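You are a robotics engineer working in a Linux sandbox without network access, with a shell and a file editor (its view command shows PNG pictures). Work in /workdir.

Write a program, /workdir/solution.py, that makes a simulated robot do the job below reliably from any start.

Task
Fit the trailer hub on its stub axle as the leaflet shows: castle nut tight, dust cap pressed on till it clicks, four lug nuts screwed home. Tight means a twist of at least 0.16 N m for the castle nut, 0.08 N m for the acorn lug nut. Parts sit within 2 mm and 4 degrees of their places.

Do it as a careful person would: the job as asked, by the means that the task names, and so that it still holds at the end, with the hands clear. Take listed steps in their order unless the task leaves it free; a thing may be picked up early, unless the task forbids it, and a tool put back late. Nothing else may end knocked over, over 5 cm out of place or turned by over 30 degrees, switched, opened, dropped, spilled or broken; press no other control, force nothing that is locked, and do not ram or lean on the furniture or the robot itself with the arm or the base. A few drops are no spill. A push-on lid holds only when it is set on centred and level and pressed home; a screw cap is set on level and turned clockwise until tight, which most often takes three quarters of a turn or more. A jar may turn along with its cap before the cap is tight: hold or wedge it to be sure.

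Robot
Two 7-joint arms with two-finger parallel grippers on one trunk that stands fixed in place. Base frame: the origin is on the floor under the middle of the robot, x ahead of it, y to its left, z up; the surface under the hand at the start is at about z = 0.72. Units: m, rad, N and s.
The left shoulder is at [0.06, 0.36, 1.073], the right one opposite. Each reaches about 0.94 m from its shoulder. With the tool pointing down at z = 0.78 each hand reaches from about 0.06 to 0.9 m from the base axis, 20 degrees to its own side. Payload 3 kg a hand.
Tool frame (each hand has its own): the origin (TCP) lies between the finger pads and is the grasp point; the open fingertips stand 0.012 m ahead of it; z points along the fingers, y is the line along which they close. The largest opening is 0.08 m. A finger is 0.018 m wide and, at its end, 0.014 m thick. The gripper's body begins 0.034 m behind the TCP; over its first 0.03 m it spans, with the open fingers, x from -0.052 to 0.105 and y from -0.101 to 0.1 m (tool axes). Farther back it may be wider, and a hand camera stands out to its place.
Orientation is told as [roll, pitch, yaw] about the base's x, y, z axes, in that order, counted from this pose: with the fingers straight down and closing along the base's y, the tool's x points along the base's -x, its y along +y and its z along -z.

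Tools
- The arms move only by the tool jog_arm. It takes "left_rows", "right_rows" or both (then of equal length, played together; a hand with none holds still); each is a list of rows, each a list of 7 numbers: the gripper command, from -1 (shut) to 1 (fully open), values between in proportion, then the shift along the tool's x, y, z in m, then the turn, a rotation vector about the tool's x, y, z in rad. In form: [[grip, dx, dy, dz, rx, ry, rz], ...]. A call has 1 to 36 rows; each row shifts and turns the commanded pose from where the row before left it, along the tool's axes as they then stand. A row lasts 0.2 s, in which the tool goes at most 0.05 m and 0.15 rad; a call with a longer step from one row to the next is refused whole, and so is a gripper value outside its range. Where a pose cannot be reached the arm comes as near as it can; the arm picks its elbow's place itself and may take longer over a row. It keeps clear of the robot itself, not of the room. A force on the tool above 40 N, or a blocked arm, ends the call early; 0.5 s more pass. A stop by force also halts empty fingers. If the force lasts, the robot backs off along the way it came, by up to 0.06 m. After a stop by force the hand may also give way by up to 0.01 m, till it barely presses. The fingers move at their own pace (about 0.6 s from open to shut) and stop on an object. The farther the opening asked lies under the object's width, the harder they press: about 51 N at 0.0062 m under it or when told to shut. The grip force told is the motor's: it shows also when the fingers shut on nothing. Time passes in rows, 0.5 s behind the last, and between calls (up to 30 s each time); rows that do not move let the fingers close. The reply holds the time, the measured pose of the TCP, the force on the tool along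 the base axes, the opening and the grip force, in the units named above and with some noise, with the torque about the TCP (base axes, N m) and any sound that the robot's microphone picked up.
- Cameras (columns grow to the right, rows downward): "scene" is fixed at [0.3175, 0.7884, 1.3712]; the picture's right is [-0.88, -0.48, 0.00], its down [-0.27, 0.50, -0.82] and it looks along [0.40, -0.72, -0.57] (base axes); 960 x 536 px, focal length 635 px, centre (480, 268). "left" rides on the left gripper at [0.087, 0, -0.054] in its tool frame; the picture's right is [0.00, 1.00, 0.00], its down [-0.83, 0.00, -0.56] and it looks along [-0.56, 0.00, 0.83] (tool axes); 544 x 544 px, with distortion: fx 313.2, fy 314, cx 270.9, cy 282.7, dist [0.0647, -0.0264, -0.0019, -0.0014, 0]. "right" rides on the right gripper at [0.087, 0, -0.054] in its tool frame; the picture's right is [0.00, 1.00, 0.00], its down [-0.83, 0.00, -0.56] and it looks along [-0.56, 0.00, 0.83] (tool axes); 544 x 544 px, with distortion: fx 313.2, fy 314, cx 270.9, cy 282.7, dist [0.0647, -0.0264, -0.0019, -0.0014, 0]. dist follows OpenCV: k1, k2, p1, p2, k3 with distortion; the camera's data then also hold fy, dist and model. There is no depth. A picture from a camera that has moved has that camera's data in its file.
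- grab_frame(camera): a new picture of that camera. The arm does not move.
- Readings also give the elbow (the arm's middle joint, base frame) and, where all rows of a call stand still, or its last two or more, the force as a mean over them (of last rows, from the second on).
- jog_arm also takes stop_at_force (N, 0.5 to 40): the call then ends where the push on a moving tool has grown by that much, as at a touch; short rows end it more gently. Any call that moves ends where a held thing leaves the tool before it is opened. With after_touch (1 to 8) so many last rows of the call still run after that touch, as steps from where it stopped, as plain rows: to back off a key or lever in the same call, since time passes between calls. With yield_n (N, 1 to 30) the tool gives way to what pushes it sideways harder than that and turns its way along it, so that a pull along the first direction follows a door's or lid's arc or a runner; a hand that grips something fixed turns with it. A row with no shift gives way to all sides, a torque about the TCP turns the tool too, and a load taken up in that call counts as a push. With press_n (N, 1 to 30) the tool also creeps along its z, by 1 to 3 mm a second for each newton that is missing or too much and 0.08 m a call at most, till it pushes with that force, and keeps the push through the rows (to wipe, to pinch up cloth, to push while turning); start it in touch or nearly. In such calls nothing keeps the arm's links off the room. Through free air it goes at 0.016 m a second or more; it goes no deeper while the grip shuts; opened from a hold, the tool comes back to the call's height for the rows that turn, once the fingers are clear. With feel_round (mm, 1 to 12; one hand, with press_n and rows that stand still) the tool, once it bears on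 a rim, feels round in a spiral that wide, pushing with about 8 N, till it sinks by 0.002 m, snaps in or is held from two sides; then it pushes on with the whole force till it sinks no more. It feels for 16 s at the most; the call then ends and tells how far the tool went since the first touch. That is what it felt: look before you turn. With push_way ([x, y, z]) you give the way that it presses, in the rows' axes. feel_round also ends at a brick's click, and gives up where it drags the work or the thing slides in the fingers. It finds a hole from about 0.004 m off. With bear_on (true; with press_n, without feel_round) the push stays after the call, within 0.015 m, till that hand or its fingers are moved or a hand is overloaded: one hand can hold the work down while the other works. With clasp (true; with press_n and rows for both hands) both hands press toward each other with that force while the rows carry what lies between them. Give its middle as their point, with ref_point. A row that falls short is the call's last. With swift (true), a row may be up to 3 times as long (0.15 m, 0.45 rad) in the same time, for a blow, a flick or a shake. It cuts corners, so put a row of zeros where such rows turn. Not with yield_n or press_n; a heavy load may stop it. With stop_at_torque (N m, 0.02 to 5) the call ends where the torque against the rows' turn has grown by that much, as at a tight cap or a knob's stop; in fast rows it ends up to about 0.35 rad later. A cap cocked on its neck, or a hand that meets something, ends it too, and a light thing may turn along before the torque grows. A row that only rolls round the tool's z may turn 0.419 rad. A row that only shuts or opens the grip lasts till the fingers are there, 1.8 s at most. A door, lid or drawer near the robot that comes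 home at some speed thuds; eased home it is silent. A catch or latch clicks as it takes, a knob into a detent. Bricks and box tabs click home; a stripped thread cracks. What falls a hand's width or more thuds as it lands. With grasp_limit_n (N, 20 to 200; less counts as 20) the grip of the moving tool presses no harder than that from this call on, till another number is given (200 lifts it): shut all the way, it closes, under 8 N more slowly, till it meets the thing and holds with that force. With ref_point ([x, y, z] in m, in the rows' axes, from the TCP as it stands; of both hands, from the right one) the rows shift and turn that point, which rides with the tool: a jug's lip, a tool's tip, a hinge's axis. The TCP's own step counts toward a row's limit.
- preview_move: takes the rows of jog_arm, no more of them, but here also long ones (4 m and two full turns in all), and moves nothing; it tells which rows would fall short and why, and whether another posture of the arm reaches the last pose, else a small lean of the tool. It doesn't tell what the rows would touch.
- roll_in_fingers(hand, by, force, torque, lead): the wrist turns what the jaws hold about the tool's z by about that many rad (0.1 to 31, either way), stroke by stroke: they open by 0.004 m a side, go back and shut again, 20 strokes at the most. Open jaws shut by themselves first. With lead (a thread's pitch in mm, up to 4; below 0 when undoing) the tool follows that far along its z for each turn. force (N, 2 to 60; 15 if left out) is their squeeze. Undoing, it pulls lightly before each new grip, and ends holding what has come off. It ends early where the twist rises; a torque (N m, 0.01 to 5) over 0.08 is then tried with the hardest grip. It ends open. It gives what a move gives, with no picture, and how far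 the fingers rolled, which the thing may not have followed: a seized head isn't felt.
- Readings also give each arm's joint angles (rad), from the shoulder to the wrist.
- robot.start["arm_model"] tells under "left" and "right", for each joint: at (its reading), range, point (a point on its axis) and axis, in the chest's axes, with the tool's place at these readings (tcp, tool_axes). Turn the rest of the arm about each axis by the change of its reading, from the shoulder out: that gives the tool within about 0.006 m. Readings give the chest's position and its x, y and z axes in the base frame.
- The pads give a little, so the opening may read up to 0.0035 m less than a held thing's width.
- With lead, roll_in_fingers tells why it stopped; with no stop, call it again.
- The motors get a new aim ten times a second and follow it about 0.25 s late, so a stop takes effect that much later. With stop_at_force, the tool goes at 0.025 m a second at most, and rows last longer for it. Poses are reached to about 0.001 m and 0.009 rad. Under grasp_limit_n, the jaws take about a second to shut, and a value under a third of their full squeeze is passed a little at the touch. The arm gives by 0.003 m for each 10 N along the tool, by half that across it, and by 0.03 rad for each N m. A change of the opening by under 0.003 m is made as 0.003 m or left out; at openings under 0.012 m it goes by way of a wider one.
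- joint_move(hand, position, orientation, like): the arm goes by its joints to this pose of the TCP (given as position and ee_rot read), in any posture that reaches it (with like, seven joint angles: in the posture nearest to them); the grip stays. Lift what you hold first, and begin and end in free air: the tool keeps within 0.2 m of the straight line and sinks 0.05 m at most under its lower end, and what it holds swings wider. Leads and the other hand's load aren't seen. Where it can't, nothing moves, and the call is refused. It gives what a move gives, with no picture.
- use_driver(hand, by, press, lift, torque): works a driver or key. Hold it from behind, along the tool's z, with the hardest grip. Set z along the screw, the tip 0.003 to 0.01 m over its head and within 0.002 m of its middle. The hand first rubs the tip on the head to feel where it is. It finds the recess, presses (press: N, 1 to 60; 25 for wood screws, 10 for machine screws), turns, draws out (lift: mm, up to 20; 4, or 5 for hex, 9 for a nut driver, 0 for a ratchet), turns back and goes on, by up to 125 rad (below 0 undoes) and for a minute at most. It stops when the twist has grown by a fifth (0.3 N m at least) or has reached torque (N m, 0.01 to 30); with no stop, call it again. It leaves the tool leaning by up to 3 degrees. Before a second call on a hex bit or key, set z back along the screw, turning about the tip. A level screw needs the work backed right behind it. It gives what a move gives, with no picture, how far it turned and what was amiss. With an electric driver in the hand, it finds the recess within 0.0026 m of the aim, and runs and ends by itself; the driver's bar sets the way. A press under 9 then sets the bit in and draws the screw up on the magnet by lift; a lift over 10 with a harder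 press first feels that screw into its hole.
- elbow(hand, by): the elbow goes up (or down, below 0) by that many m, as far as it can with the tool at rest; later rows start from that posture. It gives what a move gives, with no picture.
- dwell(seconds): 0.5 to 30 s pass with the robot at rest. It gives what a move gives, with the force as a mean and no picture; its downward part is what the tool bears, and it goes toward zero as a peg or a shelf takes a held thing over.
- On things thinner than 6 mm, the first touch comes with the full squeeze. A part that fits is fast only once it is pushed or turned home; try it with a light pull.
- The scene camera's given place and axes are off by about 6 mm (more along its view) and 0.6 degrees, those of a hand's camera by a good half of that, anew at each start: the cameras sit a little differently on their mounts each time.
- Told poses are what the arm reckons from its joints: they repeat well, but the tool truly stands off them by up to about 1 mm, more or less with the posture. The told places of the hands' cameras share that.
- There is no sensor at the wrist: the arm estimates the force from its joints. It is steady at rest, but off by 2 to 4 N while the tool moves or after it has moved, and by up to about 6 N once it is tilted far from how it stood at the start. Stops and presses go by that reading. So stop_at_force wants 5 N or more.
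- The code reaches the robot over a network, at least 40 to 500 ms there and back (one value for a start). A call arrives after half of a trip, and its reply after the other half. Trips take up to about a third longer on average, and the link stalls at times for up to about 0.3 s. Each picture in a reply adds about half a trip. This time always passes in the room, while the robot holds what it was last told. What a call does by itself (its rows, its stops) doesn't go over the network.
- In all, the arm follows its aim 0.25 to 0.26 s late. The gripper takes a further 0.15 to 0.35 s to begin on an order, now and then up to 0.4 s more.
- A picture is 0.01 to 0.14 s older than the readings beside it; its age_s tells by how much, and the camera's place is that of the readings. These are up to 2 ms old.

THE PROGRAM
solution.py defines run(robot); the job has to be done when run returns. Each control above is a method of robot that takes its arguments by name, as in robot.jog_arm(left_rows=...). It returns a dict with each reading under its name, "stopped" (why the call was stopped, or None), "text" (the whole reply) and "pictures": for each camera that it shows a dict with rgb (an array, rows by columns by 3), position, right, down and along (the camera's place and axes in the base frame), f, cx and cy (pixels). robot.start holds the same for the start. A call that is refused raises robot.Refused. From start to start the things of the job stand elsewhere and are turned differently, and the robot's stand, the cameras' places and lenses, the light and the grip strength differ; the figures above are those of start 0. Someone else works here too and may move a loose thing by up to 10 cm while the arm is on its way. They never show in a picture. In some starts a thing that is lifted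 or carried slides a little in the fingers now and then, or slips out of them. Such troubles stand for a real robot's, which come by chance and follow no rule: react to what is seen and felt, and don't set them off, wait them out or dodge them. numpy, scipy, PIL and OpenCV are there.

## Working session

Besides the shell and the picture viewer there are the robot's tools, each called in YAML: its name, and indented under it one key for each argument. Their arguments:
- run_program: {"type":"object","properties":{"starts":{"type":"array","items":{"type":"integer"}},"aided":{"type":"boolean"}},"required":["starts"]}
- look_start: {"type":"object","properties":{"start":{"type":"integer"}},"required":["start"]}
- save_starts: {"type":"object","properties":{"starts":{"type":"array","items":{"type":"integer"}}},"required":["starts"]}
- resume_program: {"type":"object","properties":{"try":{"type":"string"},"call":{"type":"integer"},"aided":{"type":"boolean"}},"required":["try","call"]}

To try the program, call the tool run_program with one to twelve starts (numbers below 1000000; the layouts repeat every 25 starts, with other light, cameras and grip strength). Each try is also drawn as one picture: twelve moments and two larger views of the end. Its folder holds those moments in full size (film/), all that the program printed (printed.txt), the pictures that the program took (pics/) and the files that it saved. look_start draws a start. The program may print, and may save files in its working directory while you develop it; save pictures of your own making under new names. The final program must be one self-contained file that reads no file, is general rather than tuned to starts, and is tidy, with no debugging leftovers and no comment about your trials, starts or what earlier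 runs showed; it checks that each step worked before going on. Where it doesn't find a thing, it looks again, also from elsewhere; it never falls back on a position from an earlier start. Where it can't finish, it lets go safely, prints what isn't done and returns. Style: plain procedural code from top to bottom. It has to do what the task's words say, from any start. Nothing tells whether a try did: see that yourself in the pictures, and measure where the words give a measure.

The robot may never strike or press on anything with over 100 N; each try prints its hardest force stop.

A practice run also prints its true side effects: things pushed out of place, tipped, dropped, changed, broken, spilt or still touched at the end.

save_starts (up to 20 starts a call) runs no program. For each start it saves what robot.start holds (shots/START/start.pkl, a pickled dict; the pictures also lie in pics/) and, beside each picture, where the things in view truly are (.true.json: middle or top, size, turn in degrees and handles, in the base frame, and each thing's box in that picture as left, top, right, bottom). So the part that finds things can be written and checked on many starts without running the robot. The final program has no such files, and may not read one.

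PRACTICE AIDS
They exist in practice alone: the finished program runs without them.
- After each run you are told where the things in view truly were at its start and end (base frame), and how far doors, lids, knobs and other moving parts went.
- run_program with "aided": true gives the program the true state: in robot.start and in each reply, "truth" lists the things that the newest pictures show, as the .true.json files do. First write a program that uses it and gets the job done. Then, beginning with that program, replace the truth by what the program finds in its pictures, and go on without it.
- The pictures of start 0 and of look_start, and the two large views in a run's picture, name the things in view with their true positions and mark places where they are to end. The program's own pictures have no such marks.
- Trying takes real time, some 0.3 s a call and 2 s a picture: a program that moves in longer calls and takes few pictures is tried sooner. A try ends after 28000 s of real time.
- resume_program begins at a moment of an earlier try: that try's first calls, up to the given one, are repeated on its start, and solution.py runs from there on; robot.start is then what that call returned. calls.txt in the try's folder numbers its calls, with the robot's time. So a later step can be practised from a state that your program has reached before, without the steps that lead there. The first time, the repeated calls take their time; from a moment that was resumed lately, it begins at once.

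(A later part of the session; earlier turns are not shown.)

```bash
cd /workdir; cat src/d_camera.py src/e_shapes.py src/f_fit.py
```

```text
# ---------------------------------------------------------------- cameras

def straightened(picture):
    """A picture of a hand's camera with its lens's distortion taken out."""
    lens = np.array([[picture["f"], 0, picture["cx"]], [0, picture["fy"], picture["cy"]], [0, 0, 1]])
    rgb, bend = np.ascontiguousarray(picture["rgb"]), np.array(picture["dist"], float)
    maps = cv2.initUndistortRectifyMap(lens, bend, None, lens, rgb.shape[1::-1], cv2.CV_32FC1)
    filled = cv2.remap(np.ones(rgb.shape[:2], np.uint8), *maps, cv2.INTER_NEAREST)
    return dict(picture, rgb=cv2.remap(rgb, *maps, cv2.INTER_CUBIC), lens=lens, filled=filled)


def make_view(picture, mount, origin):
    """A picture with its camera's pose, corrected by the error of the mount (a shift and a turn)."""
    told = Rotation.from_matrix(np.array([picture["right"], picture["down"], picture["along"]]).T).as_matrix()
    return SimpleNamespace(picture=picture, rgb=picture["rgb"], matrix=told @ turn(mount[3:]) @ picture["lens"].T,
                           place=np.array(picture["position"]) + told @ mount[:3] - origin)


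def project(view, points):
    """Pixel columns and rows of points; those behind the camera land far outside the picture."""
    rays = (points - view.place) @ view.matrix
    return rays[..., :2] / np.maximum(rays[..., 2:], 1e-4)


def flat_map(view, image, corner, size, cell):
    """An image of the view laid onto a level plane: rows run along x, columns along y."""
    steps = np.stack(np.meshgrid(np.arange(size[0]), np.arange(size[1]), [0], indexing="ij"), -1)[:, :, 0]
    pixels = project(view, corner + steps * cell).astype(np.float32)
    return cv2.remap(image, pixels[..., 0], pixels[..., 1], cv2.INTER_LINEAR)


def snap(arm):
    picture = straightened(arm.robot.grab_frame(camera=arm.name)["pictures"][arm.name])
    view = make_view(picture, arm.mount, arm.origin)
    add_edges(view, arm.place, arm.axes, arm.width)
    return view


def look_at(job, arm, target, distance, count, earlier=(), subject=None):
    """Pictures of a place from sides that differ as much as the arm and the things around allow."""
    park(job, other_arm(job, arm))
    yaws, pitches, ranges = (grid.ravel() for grid in np.meshgrid(
        np.arange(-180, 180, 20) * DEG, np.array([-30, -15, 0, 15]) * DEG, distance * np.array([1, 1.25, 1.6])))
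    axes = attitude(yaws, pitches)
    sights = axes @ CAMERA_AXIS
    places = target - axes @ CAMERA_PLACE - ranges[:, None] * sights
    cost = 0.3 * strain(arm, places, axes) + 1.2 * (ranges / distance - 1)
    body = np.concatenate([HAND_POINTS, finger_points(FULL_OPENING)])
    cost[clearance(placed(body, places, axes), solids_of(job)) < 15 * MM] = np.inf
    rays = target - sights[:, None] * np.arange(25, 160, 8)[:, None] * MM
    cost += np.clip(1 - clearance(rays, solids_of(job, subject)) / (10 * MM), 0, 1)
    views = []
    while len(views) < count and np.isfinite(cost).any():
        others = np.array([unit(target - view.place) for view in [*earlier, *views]]).reshape(-1, 3)
        apart = np.arccos(np.clip(sights @ others.T, -1, 1)).min(1, initial=45 * DEG)
        swing = np.abs(lean_and_yaw(arm, places, axes)[1] - lean_and_yaw(arm, *arm.aim)[1])
        best = np.argmin(cost + 0.12 * swing - 1.6 * apart + 0.3 * np.abs(sights[:, 2] + 0.85))
        cost[best] = np.inf
        arm.opening = FULL_OPENING
        if travel(job, arm, (places[best], axes[best])):
            views.append(snap(arm))
    return views


def find_plate(pictures):
    """Where the blue axle plate lies in the base frame, with wood all round it; None if it doesn't show."""
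    corner, size, cell = np.array([0.35, -0.6, BOARD_HEIGHT + 10 * MM]), (200, 300), 4 * MM
    plate, wood = np.zeros(size), np.zeros(size)
    for picture in pictures:
        view = make_view(picture, np.zeros(6), np.zeros(3))
        red, _, blue = np.moveaxis(flat_map(view, view.rgb, corner, size, cell).astype(np.float32), -1, 0)
        plate += blue > 1.25 * red + 5
        wood += red > 1.15 * blue + 5
    plate, wood = (votes / np.maximum(plate + wood, 1) for votes in (plate, wood))
    inside = cv2.blur(plate, (43, 35))
    around = (cv2.blur(wood, (55, 47)) * 55 * 47 - cv2.blur(wood, (43, 35)) * 43 * 35) / (55 * 47 - 43 * 35)
    row, column = np.unravel_index(np.argmax(inside * around), size)
    if inside[row, column] * around[row, column] < 0.4:
        return None
    return corner + [row * cell, column * cell, -10 * MM]


def find_holes(view, search):
    """Pixel places of those holes of the axle plate that show clearly, by their numbers."""
    cell = 0.25 * MM
    half = int(search / cell) + 32
    radius = np.hypot(*np.mgrid[-32:33, -32:33]) * cell
    inner, outer = radius < 4 * MM, (radius > 6 * MM) & (radius < 8 * MM)
    found = {}
    for number, hole in enumerate(PLATE_HOLES):
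        corner = hole - [half * cell, half * cell, 0]
        patch = flat_map(view, view.rgb, corner, (2 * half + 1,) * 2, cell).astype(np.float32)
        blue = cv2.GaussianBlur(np.maximum(patch[..., 2] - 0.5 * patch[..., 0], 0), (0, 0), 1.5)
        ring = cv2.erode(blue, outer.astype(np.uint8)) - cv2.filter2D(blue, -1, inner / inner.sum())
        row, column = np.unravel_index(ring[32:-32, 32:-32].argmax(), (2 * half - 63,) * 2)
        near = blue[row:row + 65, column:column + 65]
        plate, dark = np.median(near[outer]), np.median(near[inner])
        weight = np.clip((plate - near) / max(plate - dark, 1) * 3 - 1, 0, 1) * (radius < 6.5 * MM)
        size = np.sqrt(weight.sum() / np.pi) * cell
        if ring[row + 32, column + 32] > 8 and dark < 0.6 * plate and 4.2 * MM < size < 5.8 * MM:
            middle = (np.mgrid[:65, :65] * weight).sum((1, 2)) / weight.sum() + [row, column]
            found[number] = project(view, corner + np.append(middle * cell, 0))
    return found


def solve_mount(sightings, origin):
    """The camera's mount error and the board's origin that explain the sightings of the holes best."""
    def misfit(values):
        mount, place = values[:6], np.append(values[6:], BOARD_HEIGHT)
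        errors = [project(make_view(picture, mount, place), PLATE_HOLES[list(holes)]) - list(holes.values())
                  for picture, holes in sightings if holes]
        return np.concatenate([np.concatenate(errors).ravel() / 0.3, mount[:3] / (4 * MM), mount[3:] / (0.4 * DEG)])

    fit = least_squares(misfit, np.r_[np.zeros(6), origin[:2]], loss="soft_l1", f_scale=2, x_scale=MM)
    return fit.x[:6], np.append(fit.x[6:], BOARD_HEIGHT), 0.3 * np.median(np.abs(fit.fun[:-6]))


def calibrate(job, arm):
    """Learn from the holes of the axle plate how the hand's camera sits and where the axle stands.

    Gives the views that it took, or none where it doesn't succeed.
    """
    views = []
    for count, distance in ((6, 0.28), (3, 0.34), (3, 0.25)):
        views += look_at(job, arm, 30 * MM * UP, distance, count, views)
        origin = find_plate([view.picture for view in views])
        if origin is None:
            continue
        set_origin(arm, origin)
        for search in (18 * MM, 3 * MM):
            sightings = [(view.picture, find_holes(make_view(view.picture, arm.mount, arm.origin), search))
                         for view in views]
            seen, error = sum(len(holes) for _, holes in sightings), np.inf
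            if seen >= 6:
                arm.mount, origin, error = solve_mount(sightings, arm.origin)
                set_origin(arm, origin)
        if seen >= 16 and error < 0.5:
            for view in views:
                vars(view).update(vars(make_view(view.picture, arm.mount, arm.origin)))
            return views
    return []


# ---------------------------------------------------------------- shapes of the parts

def loft(profile, middle=(0, 0), spin=0.0, squash=1.0, count=36):
    """Rings of points for a profile of (radius, height) or (radius, height, sides) in mm.

    The profile runs outward along the bottom, up the outside and back down the bore.
    """
    angles = np.arange(count) * 2 * np.pi / count
    rings = []
    for radius, height, *sides in profile:
        radii = radius / np.cos(wrapped(angles - np.pi / 2, 2 * np.pi / sides[0])) if sides else radius
        rings.append(np.stack([middle[0] + radii * np.cos(angles), middle[1] + squash * radii * np.sin(angles),
                               np.full(count, height)], -1))
    return np.array(rings) @ turn([0, 0, spin * DEG]).T * MM


def crown_tooth(middle):
    """Rings of points for one of the teeth between the castle nut's slots."""
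    angles = (middle + np.array([-20, -7, 7, 20])) * DEG
    face = np.array([14.4 * heading(angle) for angle in angles] + [9.6 * heading(angle) for angle in angles[::-1]])
    core = np.broadcast_to(face.mean(0), face.shape)
    return np.array([core + 3.2 * UP, face + 3.2 * UP, face + 7.5 * UP, core + 7.5 * UP]) * MM


def make_shape(lofts):
    """Edges and a voxel model of a solid. Each edge keeps the normals of the two faces that meet in it."""
    corners = np.concatenate([rings.reshape(-1, 3) for rings in lofts])
    radius = np.linalg.norm(corners, axis=1).max()
    cell = max(0.4 * MM, radius / 70)
    half = int(radius / cell) + 2
    voxels = np.zeros((2 * half,) * 3, np.uint8)
    edges = []
    for rings in lofts:
        ahead, above = np.roll(rings, -1, 1), np.roll(rings, -1, 0)
        normals = unit(np.cross(np.roll(ahead, -1, 0) - rings, above - ahead))
        for ends, others, level in ((ahead, np.roll(normals, 1, 0), True), (above, np.roll(normals, 1, 1), False)):
            agreement = np.sum(normals * others, -1)
            sharp = (agreement < 0.93) | ((agreement > 0.99999) & level)
            edges.append(np.dstack([rings, ends, normals, others, sharp]).reshape(-1, 13))
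        for layer, height in enumerate((np.arange(2 * half) - half + 0.5) * cell):
            cuts = [low + (high - low) * (height - low[0, 2]) / (high[0, 2] - low[0, 2])
                    for low, high in zip(rings, above) if (low[0, 2] < height) != (high[0, 2] < height)]
            outlines = [np.int32(16 * (cut[:, :2] / cell + half - 0.5)) for cut in cuts]
            voxels[layer] |= cv2.fillPoly(np.zeros_like(voxels[layer]), outlines, 1, shift=4) if cuts else 0
    edges = np.concatenate(edges)
    lengths = np.linalg.norm(edges[:, 3:6] - edges[:, :3], axis=1)
    pieces = np.ceil(lengths / (radius / 7)).astype(int) * (lengths > 0.2 * MM)
    shares = np.concatenate([(np.arange(count) + 0.5) / count for count in pieces if count])[:, None]
    edges, lengths = np.repeat(edges, pieces, 0), np.repeat(lengths / np.maximum(pieces, 1), pieces)
    along = edges[:, 3:6] - edges[:, :3]
    points, normals = edges[:, :3] + along * shares, np.array([edges[:, 6:9], edges[:, 9:12]])
    hull = corners[ConvexHull(corners).vertices]
    return SimpleNamespace(points=points, steps=unit(along) * lengths[:, None], sharp=edges[:, 12] > 0,
                           normals=normals, offsets=np.sum(normals * points, -1), voxels=voxels, cell=cell,
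                           hull=hull, shell=hull[::len(hull) // 60 + 1], radius=radius, foot=-hull[:, 2].min())


# Each shape stands as it is fitted, with its middle at the origin.
CONE = [(13.3, -7), (20, -7), (20, -6.3), (22.5, -6.3), (22.5, -5.2), (19.7, 5.2), (19.7, 6), (17, 6), (17, 7),
        (13.3, 7)]
SEAL = loft([(15.7, -3), (20, -3), (25, -3), (25, 3), (20, 3), (15.7, 3)])
SQUEEZED_SEAL = make_shape([SEAL * [1.08, 0.92, 1]])
SHAPES = {
    "seal": make_shape([SEAL]),
    "inner bearing": make_shape([loft(CONE)]),
    "outer bearing": make_shape([loft([(radius, -height) for radius, height in CONE[::-1]])]),
    "washer": make_shape([loft([(9.8, -1.5), (19, -1.5), (19, 1.5), (9.8, 1.5)])]),
    "hub": make_shape([loft([(26, -38), (30.3, -38), (30.3, -13.5), (29, -5.5), (29, 30), (25.5, 30), (26, 37.5),
                             (23, 37.5), (20.3, 26.5), (16.5, 26.5), (16.5, -20), (26, -20)])]
                      + [loft([(1, -13.5), (65.6, -13.5), (65.6, -5.5), (1, -5.5)], spin=spin, squash=0.5, count=72)
                         for spin in (45, 135)]
                      + [loft([(0, -5.5), (6, -5.5), (6, 11.5), (0, 11.5)], (50.8, 0), spin, count=18)
                         for spin in (45, 135, 225, 315)]),
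    "castle nut": make_shape([loft([(9.6, -7.5), (15, -7.5, 6), (15, 3.2, 6), (9.6, 3.2)])]
                             + [crown_tooth(middle) for middle in range(30, 360, 60)]),
    "dust cap": make_shape([loft([(26.5, -17.5), (29, -17.5), (29, -16.2), (28, -16.2), (28, 11.6), (23, 16.8),
                                  (0, 16.8), (0, 15), (22, 15), (26.5, 10)])]),
    "lug nut": make_shape([loft([(6.9, -14), (7.5, -14), (10.5, -9.5), (10.5, -9.5, 6), (10.5, 7.5, 6), (10.4, 7.5),
                                 (9.9, 9.5), (8.4, 11.3), (6.1, 12.8), (3.2, 13.7), (0, 14), (0, 6), (6.9, 6)])]),
}


# ---------------------------------------------------------------- fitting shapes to pictures

BLURS = (0.8, 1.7, 3.4)
CHANCE_SHARE = 0.1


def add_edges(view, place, axes, width):
    """Give a view its thin edges, each with a strength and a direction, and the mask of what can be seen."""
    brightness = float(np.median(view.rgb[136:408, 136:408].max(2)))
    image = np.sqrt((cv2.GaussianBlur(view.rgb.astype(np.float32), (0, 0), 0.9) + 8) / (brightness + 8))
    view.light = image.max(2) ** 2
    slope_x, slope_y = (cv2.Sobel(image, cv2.CV_32F, *order, scale=1 / 8) for order in ((1, 0), (0, 1)))
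    xx, yy, xy = ((a * b).mean(2) for a, b in ((slope_x, slope_x), (slope_y, slope_y), (slope_x, slope_y)))
    view.direction = 0.5 * np.arctan2(2 * xy, xx - yy)
    slope = np.sqrt(np.hypot(xx - yy, 2 * xy))
    rows, columns = np.indices(slope.shape, dtype=np.float32)
    sides = [cv2.remap(slope, columns + way * np.cos(view.direction), rows + way * np.sin(view.direction),
                       cv2.INTER_LINEAR, borderMode=cv2.BORDER_REPLICATE) for way in (-1, 1)]
    view.strength = (slope >= np.maximum(*sides)) * slope ** 2 / (slope ** 2 + 0.014 ** 2)
    view.open = cv2.erode(view.picture["filled"], np.ones((9, 9), np.uint8))
    view.open[-20:] = 0
    for points in FINGER_BLOCKS:
        for side in (1, -1):
            hide(view, placed((points + [0, width / 2, 0]) * [1, side, 1], place, axes))


def hide(view, points):
    """Leave out of a view what lies within the outline of the points."""
    cv2.fillConvexPoly(view.open, cv2.convexHull(np.int32(project(view, points).clip(-2000, 2000))), 0)
    view.fields = {}


def edge_field(view, level):
    """The edges, blurred, as harmonics of their direction; a clear straight edge gives about 1000."""
    if level not in view.fields:
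        field = np.dstack([view.strength * view.open * wave(order * view.direction)
                           for order in (2, 4) for wave in (np.cos, np.sin)])
        view.fields[level] = np.int16(cv2.GaussianBlur(field, (0, 0), BLURS[level]) * 2507 * BLURS[level])
    return view.fields[level]


def outline(shape, pose, view, most):
    """Points of the shape that show as edges in the view, their lengths in pixels and their harmonics."""
    eye = (view.place - pose[0]) @ pose[1]
    facing = shape.normals @ eye > shape.offsets
    chosen = np.flatnonzero(facing.any(0) & (shape.sharp | ~facing.all(0)))
    stride = len(chosen) // most + 1
    chosen = chosen[::stride]
    lifted = shape.points[chosen] + 1.5 * shape.cell * unit(shape.normals[:, chosen].sum(0))
    march = lifted[:, None] + unit(eye - lifted)[:, None] * (shape.radius * np.linspace(0.1, 1.3, 16) ** 2)[:, None]
    cells = np.clip(march / shape.cell + len(shape.voxels) / 2, 0, len(shape.voxels) - 1).astype(int)
    chosen = chosen[~shape.voxels[cells[..., 2], cells[..., 1], cells[..., 0]].any(1)]
    points = shape.points[chosen]
    pixels, ends = project(view, placed(np.array([points, points + shape.steps[chosen]]), *pose))
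    step = (ends - pixels).clip(-50, 50)
    across = np.arctan2(step[:, 0], -step[:, 1])
    harmonics = np.stack([wave(order * across) for order in (2, 4) for wave in (np.cos, np.sin)], -1)
    return points, np.float32(stride * np.linalg.norm(step, axis=1)), np.float32(harmonics)


def support(shape, pose, views, level, places, axes, most=1000):
    """For many poses near one: how many pixels of the shape's outline lie on edges, and how many can be seen.

    Edges that all run one way count for little: they belong to the board or the rail.
    """
    found, whole = np.zeros(len(places)), np.ones(len(places))
    for view in views:
        points, lengths, harmonics = outline(shape, pose, view, most)
        rays = (np.float32(view.matrix.T @ axes) @ np.float32(points.T)
                + np.float32((places - view.place) @ view.matrix)[..., None])
        pixels = [rays[:, 0] / np.maximum(rays[:, 2], 1e-4), rays[:, 1] / np.maximum(rays[:, 2], 1e-4)]
        far = np.linalg.norm(view.place - pose[0]) > 6 * shape.radius + 0.13
        values = cv2.remap(edge_field(view, max(level - far, 0)), *pixels, cv2.INTER_LINEAR)
        on_edges = np.clip(np.einsum("pnk,nk->pn", np.float32(values), harmonics) / 2000, -0.3, 1) * lengths
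        found += on_edges.sum(1) - 0.8 * np.linalg.norm(on_edges @ harmonics[:, :2], axis=1)
        whole += cv2.remap(view.open, *pixels, cv2.INTER_NEAREST) @ lengths
    return found, whole


def refine(shape, pose, views, reach, swing, levels=(2, 2, 1, 1, 1, 0, 0, 0, 0), frame=np.eye(3)):
    """Move a pose onto the edges, by about reach along the frame's axes and about swing round them."""
    spread = np.diag(np.r_[np.broadcast_to(reach, 3), np.broadcast_to(swing, 3)])
    mean, scatter, best = np.zeros(6), np.eye(6), pose

    def poses_of(steps):
        change = steps @ spread
        return pose[0] + change[..., :3] @ frame.T, turn(change[..., 3:] @ frame.T) @ pose[1]

    for level in levels:
        draws = CHANCE.standard_normal((60, 6)) @ np.linalg.cholesky(scatter).T
        steps = mean + np.concatenate([draws, -draws])
        found, whole = support(shape, best, views, level, *poses_of(steps))
        merit = (found - CHANCE_SHARE * whole) / whole.mean() - 0.002 * np.sum(steps ** 2, 1)
        elite = steps[np.argsort(-merit)[:12]]
        scatter = 0.75 * (elite - mean).T @ (elite - mean) / len(elite) + 0.12 * scatter
        mean = elite.mean(0)
        best = poses_of(mean)
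    (found,), (whole,) = support(shape, best, views, levels[-1], best[0][None], best[1][None])
    return SimpleNamespace(pose=best, share=found / whole, score=found - CHANCE_SHARE * whole)
```

```bash
cd /workdir; cat src/g_find.py src/h_things.py; cat mk.sh; cat exp/main.py
```

```text
# ---------------------------------------------------------------- recognising the parts

def spun(axes, span, step):
    return [turn(UP * angle * DEG) @ axes for angle in range(0, span, step)]


UPRIGHT, UPSIDE_DOWN, ON_ITS_SIDE = np.eye(3), turn([np.pi, 0, 0]), turn([np.pi / 2, 0, 0])
RESTS = {"seal": [UPRIGHT], "washer": [UPRIGHT], "hub": spun(UPRIGHT, 90, 10),
         "inner bearing": [UPRIGHT, UPSIDE_DOWN], "outer bearing": [UPRIGHT, UPSIDE_DOWN],
         "dust cap": [UPRIGHT, UPSIDE_DOWN],
         "castle nut": spun(UPRIGHT, 60, 20) + spun(UPSIDE_DOWN, 60, 20),
         "lug nut": spun(ON_ITS_SIDE, 180, 15) + spun(UPRIGHT, 60, 30)}
# How a part may lie besides, once it has fallen.
TUMBLED = {"castle nut": spun(ON_ITS_SIDE, 360, 20), "dust cap": spun(ON_ITS_SIDE, 360, 15),
           "hub": (spun(turn([48 * DEG, 0, 0]), 360, 15) + spun(turn([121 * DEG, 0, 0]), 360, 15)
                   + spun(UPSIDE_DOWN, 90, 10))}


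def ground(points):
    """Height of the table, board, rail or plate under the points."""
    height = np.full(points.shape[:-1], FIXTURE[0, 5])
    for middle_x, middle_y, half_x, half_y, _, top in FIXTURE[1:4]:
        height[(np.abs(points[..., 0] - middle_x) < half_x) & (np.abs(points[..., 1] - middle_y) < half_y)] = top
    return height


def resting(points, places, axes):
    """The places at those heights at which a thing with these points, turned so, touches the ground."""
    points = placed(points, places, axes)
    return places + UP * (ground(points) - points[..., 2]).max(-1)[..., None]


def showing(views, place, count=4):
    """The nearest views that show a place."""
    pixels = [np.int32(project(view, place)) for view in views]
    views = [view for view, (column, row) in zip(views, pixels)
             if 20 < column < view.open.shape[1] - 20 and 20 < row < view.open.shape[0] - 20 and view.open[row, column]]
    return sorted(views, key=lambda view: np.linalg.norm(view.place - place))[:count]


def ranked(shape, views, choices):
    """For each choice of places and axes its best pose with a rough score; best first."""
    found = []
    for places, axes in choices:
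        if len(places):
            edges, whole = support(shape, (places.mean(0), axes), views, 2, places, axes, 130)
            scores = edges / np.sqrt(whole + 300)
            found.append((scores.max(), (places[scores.argmax()], axes)))
    return sorted(found, key=lambda guess: -guess[0])


def guesses(job, kind, views, middle, reach):
    """Rough poses of a part that lies, stands or leans within reach of a place."""
    shape = SHAPES[kind]
    ticks = np.arange(-reach, reach + MM, 3 * MM)
    places = middle + np.stack(np.meshgrid(ticks, ticks, [0]), -1).reshape(-1, 3)
    around = (shape.radius + reach) * np.array([heading(angle * DEG) for angle in range(0, 360, 90)])
    downhill = unit(around[ground(middle + around) < ground(middle - around)])
    choices = []
    for rest in RESTS[kind] + (TUMBLED.get(kind, []) if job.setbacks else []):
        level = resting(shape.shell, places, rest)
        choices.append((level, rest))
        for axes in (turn(np.cross(UP, way) * angle * DEG) @ rest for way in downhill for angle in (18, 36)):
            leaning = resting(shape.shell, places, axes)
            choices.append((leaning[leaning[:, 2] < level[:, 2] + MM], axes))
    return ranked(shape, views, choices)


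def bore_darkness(pose, views):
    """Positive where the open end of a lug nut shows as dark as it should, negative where it shows bright."""
    mouth = placed(block((-3.5, 3.5), (-3.5, 3.5), (-14, -14), 2), *pose)
    total = 0.0
    for view in showing(views, mouth.mean(0)):
        facing = unit(pose[0] - view.place) @ pose[1][:, 2] - 0.15
        light = cv2.remap(view.light, np.float32(project(view, mouth))[None], None, cv2.INTER_LINEAR)
        total += max(facing, 0) * max(0.45 - light.mean(), -0.45)
    return total


def best_fit(kind, views, poses, rounds=0):
    """Refine rough poses and keep the best, for some more rounds if asked. A lug nut is tried both ways round."""
    def merit(fit):
        if kind == "lug nut":
            return fit.score + 500 * bore_darkness(fit.pose, views)
        return fit.score * (1 + 0.1 * fit.pose[1][2, 2])

    fits = [refine(SHAPES[kind], pose, views, 1.5 * MM, 6 * DEG) for pose in poses]
    for _ in range(rounds):
        fits += [refine(SHAPES[kind], fit.pose, views, 1.5 * MM, 8 * DEG) for fit in sorted(fits, key=merit)[-2:]]
    if kind == "lug nut":
        place, axes = max(fits, key=lambda fit: fit.score).pose
        fits.append(refine(SHAPES[kind], (place - 2 * MM * axes[:, 2], axes @ UPSIDE_DOWN), views, MM, 4 * DEG))
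    return max(fits, key=merit)


def is_plain(views, place):
    """Whether the views show nothing but bare wood, table or straight edges within 4 cm of a place."""
    for view in views:
        column, row = np.int32(project(view, place))
        half = int(40 * MM * view.picture["f"] / np.linalg.norm(view.place - place))
        window = np.s_[max(row - half, 0):row + half, max(column - half, 0):column + half]
        strong = view.direction[window][view.strength[window] * view.open[window] > 0.6]
        if len(strong) - abs(np.exp(2j * strong).sum()) > half:
            return False
    return True


def scan(job, kind, views, tiles, count):
    """The best fits of a kind of part on the tiles, which are 6 cm wide."""
    found = []
    for tile in tiles:
        near = showing(views, tile)
        if not is_plain(near, tile):
            found.append(guesses(job, kind, near, tile, 30 * MM)[:2])
    found.sort(key=lambda pair: -pair[0][0])
    fits = [best_fit(kind, showing(views, pair[0][1][0]), [pose for _, pose in pair], 1) for pair in found[:count]]
    return sorted(fits, key=lambda fit: -fit.score)


def fit_upright(kind, views, place, heights):
    """The best fit of a part that stands upright over a place, at one of the heights."""
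    spins = {"hub": spun(UPRIGHT, 90, 5), "castle nut": spun(UPRIGHT, 60, 10), "lug nut": spun(UPRIGHT, 60, 10)}
    places = place * [1, 1, 0] + heights[:, None] * UP
    choices = [(group, axes) for group in np.array_split(places, len(places) // 8 + 1)
               for axes in spins.get(kind, [UPRIGHT])]
    fits = [refine(SHAPES[kind], pose, views, np.array([0.5, 0.5, 1.5]) * MM, np.array([1.5, 1.5, 4]) * DEG)
            for _, pose in ranked(SHAPES[kind], views, choices)[:4]]
    return max(fits, key=lambda fit: fit.score)


# ---------------------------------------------------------------- keeping track of the parts

TILES = np.array([[x, y, 0] for x in range(-210, 160, 60) for y in range(-450, 460, 60)]) * MM
LOOKOUTS = np.array([[-130, -330, 0], [80, -330, 0], [80, -150, 0], [-130, -110, 0], [-130, 110, 0], [-130, 330, 0],
                     [70, 280, 0]]) * MM
STUD_CIRCLE = 50.8 * MM


def make_thing(kind, pose):
    """A part in a pose, with upright solids that enclose it."""
    place, axes = pose
    hull = placed(SHAPES[kind].hull, place, axes)
    solids = [[*place[:2], 0, 0, np.linalg.norm((hull - place)[:, :2], axis=1).max(), hull[:, 2].max()]]
    if kind == "hub" and axes[2, 2] > 0.99:
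        pieces = [(0, 0, 30.5, 38), (0, 0, 42, -5.5)] + [(out, angle, radius, top) for angle in range(45, 360, 90)
                                                         for out, radius, top in ((42, 24, -5.5), (50.8, 6, 12))]
        solids = [[*(place + axes @ heading(angle * DEG) * out * MM)[:2], 0, 0, radius * MM, place[2] + top * MM]
                  for out, angle, radius, top in pieces]
    return SimpleNamespace(kind=kind, pose=pose, solids=np.array(solids), looked=None, sure=True)


def on_peg(kind):
    return np.append(PEGS[kind], 8) * MM + SHAPES[kind].foot * UP, UPRIGHT


def settled(kind, pose):
    """A fitted pose, made exact where the part lies flat on the ground or sits on its peg."""
    place, axes = pose
    if kind in ("seal", "washer") and axes[2, 2] < 0:
        axes = axes @ UPSIDE_DOWN
    faces = [axes[:, 2], -axes[:, 2]] + [axes @ heading(angle * DEG) for angle in range(30, 360, 60) if "nut" in kind]
    face = max(faces, key=lambda normal: normal[2])
    if face[2] < np.cos(6 * DEG):
        return place, axes
    axes = turn(np.cross(face, UP)) @ axes
    heights = [resting(SHAPES[kind].hull, place, axes)[2]] + ([on_peg(kind)[0][2]] if kind in PEGS else [])
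    height = min(heights, key=lambda height: abs(height - place[2]))
    return (np.append(place[:2], height) if abs(height - place[2]) < 2.5 * MM else place), axes


def lacking(job, kind):
    return job.todo.count(kind) - sum(thing.kind == kind for thing in job.loose)


def recognise(job, views, tiles):
    """Add to the loose things those parts that show in the views and aren't accounted for yet."""
    def note(kind, fit):
        job.loose.append(make_thing(kind, settled(kind, fit.pose)))
        job.loose[-1].sure = fit.share > PARTS[kind].share and fit.score > 70
        for view in views:
            hide(view, placed(1.1 * SHAPES[kind].hull, *fit.pose))

    for view in views:
        hide(view, block((-11, 11), (-11, 11), (20, 126), 200))
        for thing in job.loose + job.fitted:
            hide(view, placed(1.1 * SHAPES[thing.kind].hull, *thing.pose))
    for kind in (kind for kind in PEGS if lacking(job, kind)):
        fit = refine(SHAPES[kind], on_peg(kind), showing(views, on_peg(kind)[0]), MM, 2 * DEG)
        if fit.share > 0.3:
            note(kind, fit)
    for view in views:
        for x, y, _, _, radius, top in FIXTURE[-len(PEGS):] / MM:
            hide(view, loft([(radius + 2, 0), (radius + 2, 8), (13, top)], (x, y)).reshape(-1, 3))
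    for kind in sorted(SHAPES, key=lambda kind: -SHAPES[kind].radius):
        for fit in scan(job, kind, views, tiles, 4 + 2 * lacking(job, kind)) if lacking(job, kind) else []:
            taken = [thing.pose[0] for thing in job.loose] + [place for other, place in job.empty if other == kind]
            if (lacking(job, kind) and fit.share > 0.6 * PARTS[kind].share
                    and all(np.linalg.norm(fit.pose[0] - place) > 15 * MM for place in taken)):
                note(kind, fit)


def nearer_arm(job, place):
    return min(job.left, job.right, key=lambda arm: np.linalg.norm(place - arm.shoulder) - 0.06 * (arm is job.left))


def search(job, near=None, views=()):
    """Look for the parts that are lacking, round a place or all over the bench."""
    views = list(views)
    targets = LOOKOUTS if near is None else [near * [1, 1, 0]]
    for target in targets:
        target = target + np.append(CHANCE.uniform(-20 * MM, 20 * MM, 2), 0)
        views += look_at(job, nearer_arm(job, target), target, 0.26, 2 if near is None else 4)
    recognise(job, views, TILES if near is None else TILES[np.linalg.norm(TILES - targets[0], axis=1) < 0.19])
    if near is None and any(lacking(job, kind) for kind in PARTS):
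        job.empty = []
    job.unknown = ANY_PART if lacking(job, "hub") else ANY_PART[:0]


def inspect(job, arm, thing):
    """Look at a thing from close by. Gives it with its exact pose, or None where it isn't there."""
    kind, place = thing.kind, thing.pose[0]
    views = look_at(job, arm, place, 0.125 + 1.2 * SHAPES[kind].radius, 3, subject=thing)
    job.loose = [other for other in job.loose if other is not thing]
    fit = best_fit(kind, views, [thing.pose] + [pose for _, pose in guesses(job, kind, views, place, 12 * MM)[:6]], 2)
    if fit.share < PARTS[kind].share or fit.score < 60:
        job.empty.append((kind, place))
        return None
    thing = make_thing(kind, settled(kind, refine(SHAPES[kind], settled(kind, fit.pose), views, 0.5 * MM * (1 - UP),
                                                  DEG * UP, (1, 0, 0, 0)).pose))
    thing.looked = arm
    job.loose.append(thing)
    return thing
#!/bin/bash
# mk.sh EXPERIMENT : solution.py = src + dev + experiment
cd /workdir; cat src/*.py > full.py; cat full.py dev.py $1 > solution.py; python -c "import ast;ast.parse(open('solution.py').read())"; wc -l full.py
# ---- dev harness round the real program
import functools as _ft, traceback as _tb, copy as _copy
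EV=SimpleNamespace(f=None,depth=0,job=None,n=0,At=None)
LIMIT=2000
def ev(*a):
    global LIMIT
    if _time.time()-DEV.t0>LIMIT: LIMIT=1e9; raise RuntimeError('time limit')
    line=f"{DEV.calls} {int(DEV.clock)}s "+'  '*EV.depth+' '.join(str(x) for x in a); EV.f.write(line+'\n'); dlog(line)
def mm(p): return '('+','.join('%.1f'%(x*1000) for x in p)+')'
def pstr(pose):
    z=pose[1][:,2]; return mm(pose[0])+' tilt%.0f dir%.0f'%(np.degrees(np.arccos(np.clip(z[2],-1,1))),np.degrees(np.arctan2(z[1],z[0])))
def tr(kind,place,arm=None):
    if not DEV.truth or EV.At is None: return ''
    t=true({'inner bearing':'bearing','outer bearing':'bearing','hub':'alloy'}.get(kind,kind.split()[0]),place+EV.At)
    if t and arm: return f" TRUE in hand {mm((np.array(t['centre'])-EV.At-arm.place)@arm.axes)} t{t['tilt']:.0f}"
    return f" TRUE d{mm(np.array(t['centre'])-EV.At-place)} y{t['yaw']:.0f} t{t['tilt']:.0f}" if t else ' TRUE -'
def desc(x):
    if isinstance(x,SimpleNamespace):
        if hasattr(x,'todo'): return ''
        if hasattr(x,'robot'): return x.name[0].upper()
        if hasattr(x,'options'): return f"plan[{x.thing.kind} {mm(x.thing.pose[0])} {x.arm.name[0].upper()} m={getattr(x,'mounting',None)} c={x.cost:.2f}]"
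        if hasattr(x,'share'): return f"fit[{pstr(x.pose)} sh{x.share:.2f} sc{x.score:.0f}]"
        if hasattr(x,'solids'): return f"{x.kind}{pstr(x.pose)}"+tr(x.kind,x.pose[0])
        if hasattr(x,'opening'): return f"grasp[{mm(x.pose[0])} pitch{np.degrees(x.pitch):.0f} o{x.opening*1000:.0f} c{x.cost:.2f}]"
        return '.'
    if isinstance(x,np.ndarray): return mm(x) if x.shape==(3,) else '#'
    if isinstance(x,(list,tuple)): return '['+(desc(x[0]) if len(x)!=2 and len(x) else ' '.join(desc(y) for y in x))+(f' x{len(x)}' if len(x)>2 else '')+']'
    if isinstance(x,(float,np.floating)): return '%.4f'%x
    return str(x)[:20]
def wrap(name,enter=True):
    f=globals()[name]
    @_ft.wraps(f)
    def g(*a,**k):
        args=' '.join(desc(x) for x in a)
        if enter: ev('>',name,args)
        EV.depth+=1; t=_time.process_time()
        try: r=f(*a,**k)
        finally: EV.depth-=1
        t=_time.process_time()-t
        ev('<',name,'' if enter else args,'=',desc(r),f'cpu{t:.0f}' if t>3 else ''); return r
    globals()[name]=g
for _n in 'search inspect pick_up set_down recover fetch carry_out clear_behind_axle thread_on_spindle screw_on_castle_nut press_on_cap fit_on_axle set_nut_on_stud screw_home turn_hub push_down'.split(): wrap(_n)
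for _n in 'calibrate bring_over lower_onto lowest_height look_at_stud reach_stud run_down_nut tighten_nut'.split(): wrap(_n,False)
_refine=refine; LAST=[]
def refine(*a,**k):
    r=_refine(*a,**k); LAST.append(r); return r
_see_held=see_held
def see_held(arm):
    LAST.clear(); before=arm.held.pose; r=_see_held(arm); b=max(LAST,key=lambda f:f.score); p=in_hand(arm,b.pose)
    ev('see_held',arm.held.kind,r,'was',mm(before[0]),'up%.0f'%np.degrees(upright_pitch(before[1][:,2])),'fit',mm(p[0]),'up%.0f'%np.degrees(upright_pitch(p[1][:,2])),'sh',' '.join('%.2f'%f.share for f in LAST),'sc%.0f'%b.score,'w%.1f'%(arm.width*1000),tr(arm.held.kind,arm.place+arm.axes@arm.held.pose[0],arm) if arm.held else ''); return r
INSP=[None]; _inspect=inspect
def inspect(job,arm,thing):
    INSP[0]=thing.pose; return _inspect(job,arm,thing)
_best_fit=best_fit
def best_fit(kind,views,poses,rounds=0):
    r=_best_fit(kind,views,poses,rounds)
    if rounds>1: ev('close',kind,desc(r),len(views),'views',tr(kind,r.pose[0]))
    return r
_fit_upright=fit_upright
def fit_upright(kind,views,place,heights):
    r=_fit_upright(kind,views,place,heights); ev('upright',kind,desc(r),'yaw%.0f'%np.degrees(np.arctan2(r.pose[1][1,0],r.pose[1][0,0])),len(views),'views',tr(kind,r.pose[0])); return r
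_recognise=recognise
def recognise(job,views,tiles):
    n=len(job.loose); _recognise(job,views,tiles)
    for t in job.loose[n:]: ev('found',desc(t))
    ev('lacking',[k for k in PARTS if lacking(job,k)],len(views),'views')
_follow=follow
def follow(arm,poses,openings=None,**o):
    r=_follow(arm,poses,openings,**o)
    h=[l for l in arm.text.split('\n') if 'heard' in l]
    if not r or h: ev('stop',arm.name[0],mm(arm.place),'goal',mm(poses[-1][0]),'F',arm.force,'w%.1f'%(arm.width*1000),str(arm.stopped)[:60],h or '')
    return r
_true_up=true_up
def true_up(arm,share):
    EV.errs.append(mm(arm.place-arm.aim[0])); _true_up(arm,share)
EV.errs=[]; _lower_onto=lower_onto
def lower_onto(arm,*a):
    EV.errs=[]; r=_lower_onto(arm,*a); ev('steer',*EV.errs[-4:],'end',mm(arm.place+arm.axes@arm.held.pose[0])); return r
_can_follow=can_follow
def can_follow(arm,poses):
    r=_can_follow(arm,poses)
    if not r: ev('cannot',arm.name[0],mm(poses[-1][0]))
    return r
_snap=snap
def snap(arm):
    v=_snap(arm); EV.n+=1; ev('snap',EV.n,arm.name[0],mm(arm.place)) if VERBOSE else None
    if EV.At is None and DEV.truth:
        t=true('stub',np.zeros(3))
        if t: EV.At=np.array([*t['centre'][:2],BOARD_HEIGHT])
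    _pickle.dump(dict(jpg=cv2.imencode('.jpg',v.rgb,[1,95])[1],pic={k:x for k,x in v.picture.items() if k not in('rgb','filled')},mount=arm.mount,origin=arm.origin,tool=(arm.place,arm.axes,arm.width),truth=DEV.truth,call=DEV.calls,held=arm.held,At=EV.At),open('views/%04d.pkl'%DEV.calls,'wb'))
    return v
VERBOSE=False
_search=search; EV.searches=0; MAX_SEARCHES=3
def search(job,near=None,views=()):
    EV.searches+=near is None
    if EV.searches>MAX_SEARCHES: raise RuntimeError('too many searches')
    return _search(job,near,views)
def checkpoint(job,tag):
    job.left.robot.dwell(seconds=0.5); r=job.left.robot; job.left.robot=job.right.robot=None
    _pickle.dump((job,EV.At),open('ck_%d.pkl'%DEV.calls,'wb')); job.left.robot=job.right.robot=r; ev('CHECKPOINT',tag)
_fit_on_axle=fit_on_axle
def fit_on_axle(job,kind):
    checkpoint(job,kind); r=_fit_on_axle(job,kind); print(kind.split()[0],int(DEV.clock),'ok' if r else 'FAILED',end='; '); return r
_fit_lug_nuts=fit_lug_nuts
def fit_lug_nuts(job):
    checkpoint(job,'lugs'); return _fit_lug_nuts(job)
_run=run; RESUME=None
def run(robot):
    robot=Spy(robot); EV.f=open('ev.txt','w',buffering=1); _os.makedirs('views',exist_ok=True)
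    try:
        if RESUME:
            job,EV.At=_pickle.load(open(RESUME,'rb')); job.left.robot=job.right.robot=robot
            print('done' if do_steps(job) else 'NOT DONE',job.todo)
        else: _run(robot)
    except Exception: print(_tb.format_exc()[-300:]); ev(_tb.format_exc())
    print('calls',DEV.calls,'clock',DEV.clock,'real',int(_time.time()-DEV.t0))
```

```bash
cd /workdir; ls runs | tail -20; cat odd.py | head -40; cat lg.sh; cat dev.py; tail -60 exp/cur.py
```

```text
017_start1
017_start13
017_start5
017_start7
018_start1
018_start11
018_start13
018_start22
018_start3
018_start5
018_start7
018_start9
019_start22
020_start22
021_start1
021_start22
021_start5
021_start9
022_start1
023_start22
import sys,glob,re
# notable events only
pat=re.compile(r'= False|= None|stop |cannot|> search|> recover|push_down|see_held .* False|Error|lacking \[.')
skip=re.compile(r'< carry_out|< search|< clear_behind|< recover|< turn_hub|< push_down|< look_at_stud|stop l.*w4[456]\.\d.*left the tool|heard: snap')
for run in sys.argv[1:]:
  for f in sorted(glob.glob(f'runs/{run}/ev.txt'),key=lambda f:int(re.search(r'start(\d+)',f)[1])):
    print('==',f[5:-7]); last=''
    for l in open(f):
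        l=re.sub(r'\s+',' ',l.strip())
        if 'CHECKPOINT' in l: stage=l.split('CHECKPOINT')[1]; last=stage; continue
        if pat.search(l) and not skip.search(l) and not l.startswith('40 '):
            l=re.sub(r'stopped in row \d+ \(\w+ hand\): ','',l); l=re.sub(r'the force on the tool changed.*','touch',l); l=re.sub(r'the torque grew.*','torque',l)
            if last: print('  --'+last); last=''
            print('  ',l[:170])
#!/bin/bash
# lg.sh RUN FROM TO
grep -v '^#' runs/$1/log.txt | awk -v a=$2 -v b=$3 '$1>=a && $1<=b' | grep -v 'preview_move\|grab_frame' | sed 's/ q\[[^]]*\]//; s/jog_arm //; s/stopped in row \([0-9]*\) ([a-z]* hand): /ROW\1 /; s/; the commanded pose.*//; s/the force on the tool changed by as much as was asked/touch/; s/grasp_limit_n/lim/; s/stop_at_//; s/, /,/g' | cut -c1-${4:-220}
# appended to experiments only
import time as _time, pickle as _pickle, os as _os
np.set_printoptions(precision=4,suppress=True,linewidth=220)
DEV=SimpleNamespace(calls=0,truth=[],clock=0,t0=_time.time(),log=None,pics=0)
class Spy:
    def __init__(s,robot):
        s.r=robot; s.start=robot.start; s.Refused=robot.Refused; DEV.log=open('log.txt','w',buffering=1); s.note(robot.start)
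    def note(s,q):
        t=q.get('truth')
        if t: DEV.truth=t['things'] if isinstance(t,dict) else t
    def __getattr__(s,n):
        def f(**k):
            q=getattr(s.r,n)(**k); DEV.calls+=1; s.note(q)
            h='right' if 'right_rows' in k or k.get('hand')=='right' else 'left'
            if 'clock' in q and h+'_position' in q:
                DEV.clock=q['clock']; DEV.last=q
                ex=[l for l in q['text'].split('\n') if not l.startswith(('stops so far','left_','right_','clock','chest','left joints allow','right joints allow','stopped'))]
                DEV.log.write(f"{DEV.calls} {q['clock']} {n} {h[0]} n={len(k.get(h+'_rows',[]))} { {a:b for a,b in k.items() if 'rows' not in a and a!='hand'} or ''} p{q[h+'_position']} r{q[h+'_ee_rot']} F{q[h+'_force']} T{q[h+'_ft_torque']} w{q[h+'_width']} g{q[h+'_grip_force']} q{q[h+'_joint angles']} {q['stopped'] or ''} {ex or ''}\n")
            else: DEV.log.write(f"{DEV.calls} {n} {k.get('camera','')} {q['text'][:300] if n=='preview_move' else ''}\n")
            return q
        return f
def dlog(*a): DEV.log.write('# '+' '.join(str(x) for x in a)+'\n')
def dprint(*a): print(DEV.calls,int(DEV.clock),*a); dlog(*a)
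def true(name,near):
    L=[t for t in DEV.truth if name in t['name']]
    return min(L,key=lambda t:np.linalg.norm(np.array(t['centre'])-near)) if L else None
def tstr(name,near):
    t=true(name,near); return f"{name} {t['centre']} y{t['yaw']} t{t['tilt']}" if t else name+' -'
def snap(arm):
    v=_snap(arm); EV.n+=1; ev('snap',EV.n,arm.name[0],mm(arm.place)) if VERBOSE else None
    if EV.At is None and DEV.truth:
        t=true('stub',np.zeros(3))
        if t: EV.At=np.array([*t['centre'][:2],BOARD_HEIGHT])
    _pickle.dump(dict(jpg=cv2.imencode('.jpg',v.rgb,[1,95])[1],pic={k:x for k,x in v.picture.items() if k not in('rgb','filled')},mount=arm.mount,origin=arm.origin,tool=(arm.place,arm.axes,arm.width),truth=DEV.truth,call=DEV.calls,held=arm.held,At=EV.At),open('views/%04d.pkl'%DEV.calls,'wb'))
    return v
VERBOSE=False
_search=search; EV.searches=0; MAX_SEARCHES=3
def search(job,near=None,views=()):
    EV.searches+=near is None
    if EV.searches>MAX_SEARCHES: raise RuntimeError('too many searches')
    return _search(job,near,views)
def checkpoint(job,tag):
    job.left.robot.dwell(seconds=0.5); r=job.left.robot; job.left.robot=job.right.robot=None
    _pickle.dump((job,EV.At),open('ck_%d.pkl'%DEV.calls,'wb')); job.left.robot=job.right.robot=r; ev('CHECKPOINT',tag)
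_fit_on_axle=fit_on_axle
def fit_on_axle(job,kind):
    checkpoint(job,kind); r=_fit_on_axle(job,kind); print(kind.split()[0],int(DEV.clock),'ok' if r else 'FAILED',end='; '); return r
_fit_lug_nuts=fit_lug_nuts
def fit_lug_nuts(job):
    checkpoint(job,'lugs'); return _fit_lug_nuts(job)
_run=run; RESUME=None
def run(robot):
    robot=Spy(robot); EV.f=open('ev.txt','w',buffering=1); _os.makedirs('views',exist_ok=True)
    try:
        if RESUME:
            job,EV.At=_pickle.load(open(RESUME,'rb')); job.left.robot=job.right.robot=robot
            print('done' if do_steps(job) else 'NOT DONE',job.todo)
        else: _run(robot)
    except Exception: print(_tb.format_exc()[-300:]); ev(_tb.format_exc())
    print('calls',DEV.calls,'clock',DEV.clock,'real',int(_time.time()-DEV.t0))
RESUME='/workdir/runs/018_start22/ck_%d.pkl'%592
def set_nut_on_stud(job, arm, angle):
    stud, rim, yaw = STUD_CIRCLE * heading(angle), STUD_TOP + SHAPES["lug nut"].foot, angle - np.pi
    pose=arm.held.pose
    goal=holding_at(arm.held, stud + (rim + 5 * MM) * UP, yaw, upright_pitch(pose[1][:, 2]))
    carry_through(arm,plan_way(arm,solids_of(job),goal,4*MM))
    R,T=heading(angle),heading(angle+np.pi/2)
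    def state():
        snap(arm); n=true('acorn',arm.place+EV.At); h=true('alloy',arm.place+EV.At)
        return f"hand{mm((np.array(n['centre'])-EV.At-arm.place)@arm.axes-pose[0])} t{n['tilt']} hub{h['yaw']}"
    print('angle',np.degrees(angle),state())
    def tap(r,t):
        p=goal[0]+(r*R+t*T)*MM
        move(arm,p,goal[1]); true_up(arm,0.6); move(arm,p-2*MM*UP,goal[1]); true_up(arm,0.6)
        move(arm,p-11*MM*UP,goal[1],step=1.5*MM,stop_at_force=5)
        d=(arm.place-goal[0])*1000; s=f"[{r},{t}] at {d@R:.1f},{d@T:.1f} z{held_height(arm)*1000:.1f} F{arm.force@R:.0f},{arm.force@T:.0f},{arm.force[2]:.0f}"
        z=held_height(arm)
        move(arm,np.append(arm.aim[0][:2],goal[0][2]),goal[1],step=10*MM); print(s,state()); return z
    ok=[r for r in (0,0.75,-0.75,1.5,-1.5,2.25,-2.25,3,-3) if tap(r,0)<rim-3*MM]
    c=np.mean(ok) if ok else 0
    for t in (0.75,-0.75,1.5,-1.5,2.25,-2.25): tap(c,t)
    for r,t in ((3,0),(-3,0),(0,2.5),(-2.5,-2)):
        p=goal[0]+((c+r)*R+t*T)*MM
        move(arm,p,goal[1]); move(arm,p-3*MM*UP,goal[1])
        follow(arm,[arm.aim]*2,press_n=5,feel_round=5,push_way=(-UP@arm.aim[1]).tolist()); arm.aim=(arm.place,arm.axes)
        d=(arm.place-goal[0])*1000; print('feel',r,t,f"at {d@R:.1f},{d@T:.1f} z{held_height(arm)*1000:.1f}",DEV.clock,[l for l in arm.text.split('\n') if not l.startswith(('left_','right_','clock','chest','stops so'))])
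        move(arm,np.append(arm.aim[0][:2],goal[0][2]),goal[1],step=10*MM); print('   ',state())
    raise RuntimeError('end')
```

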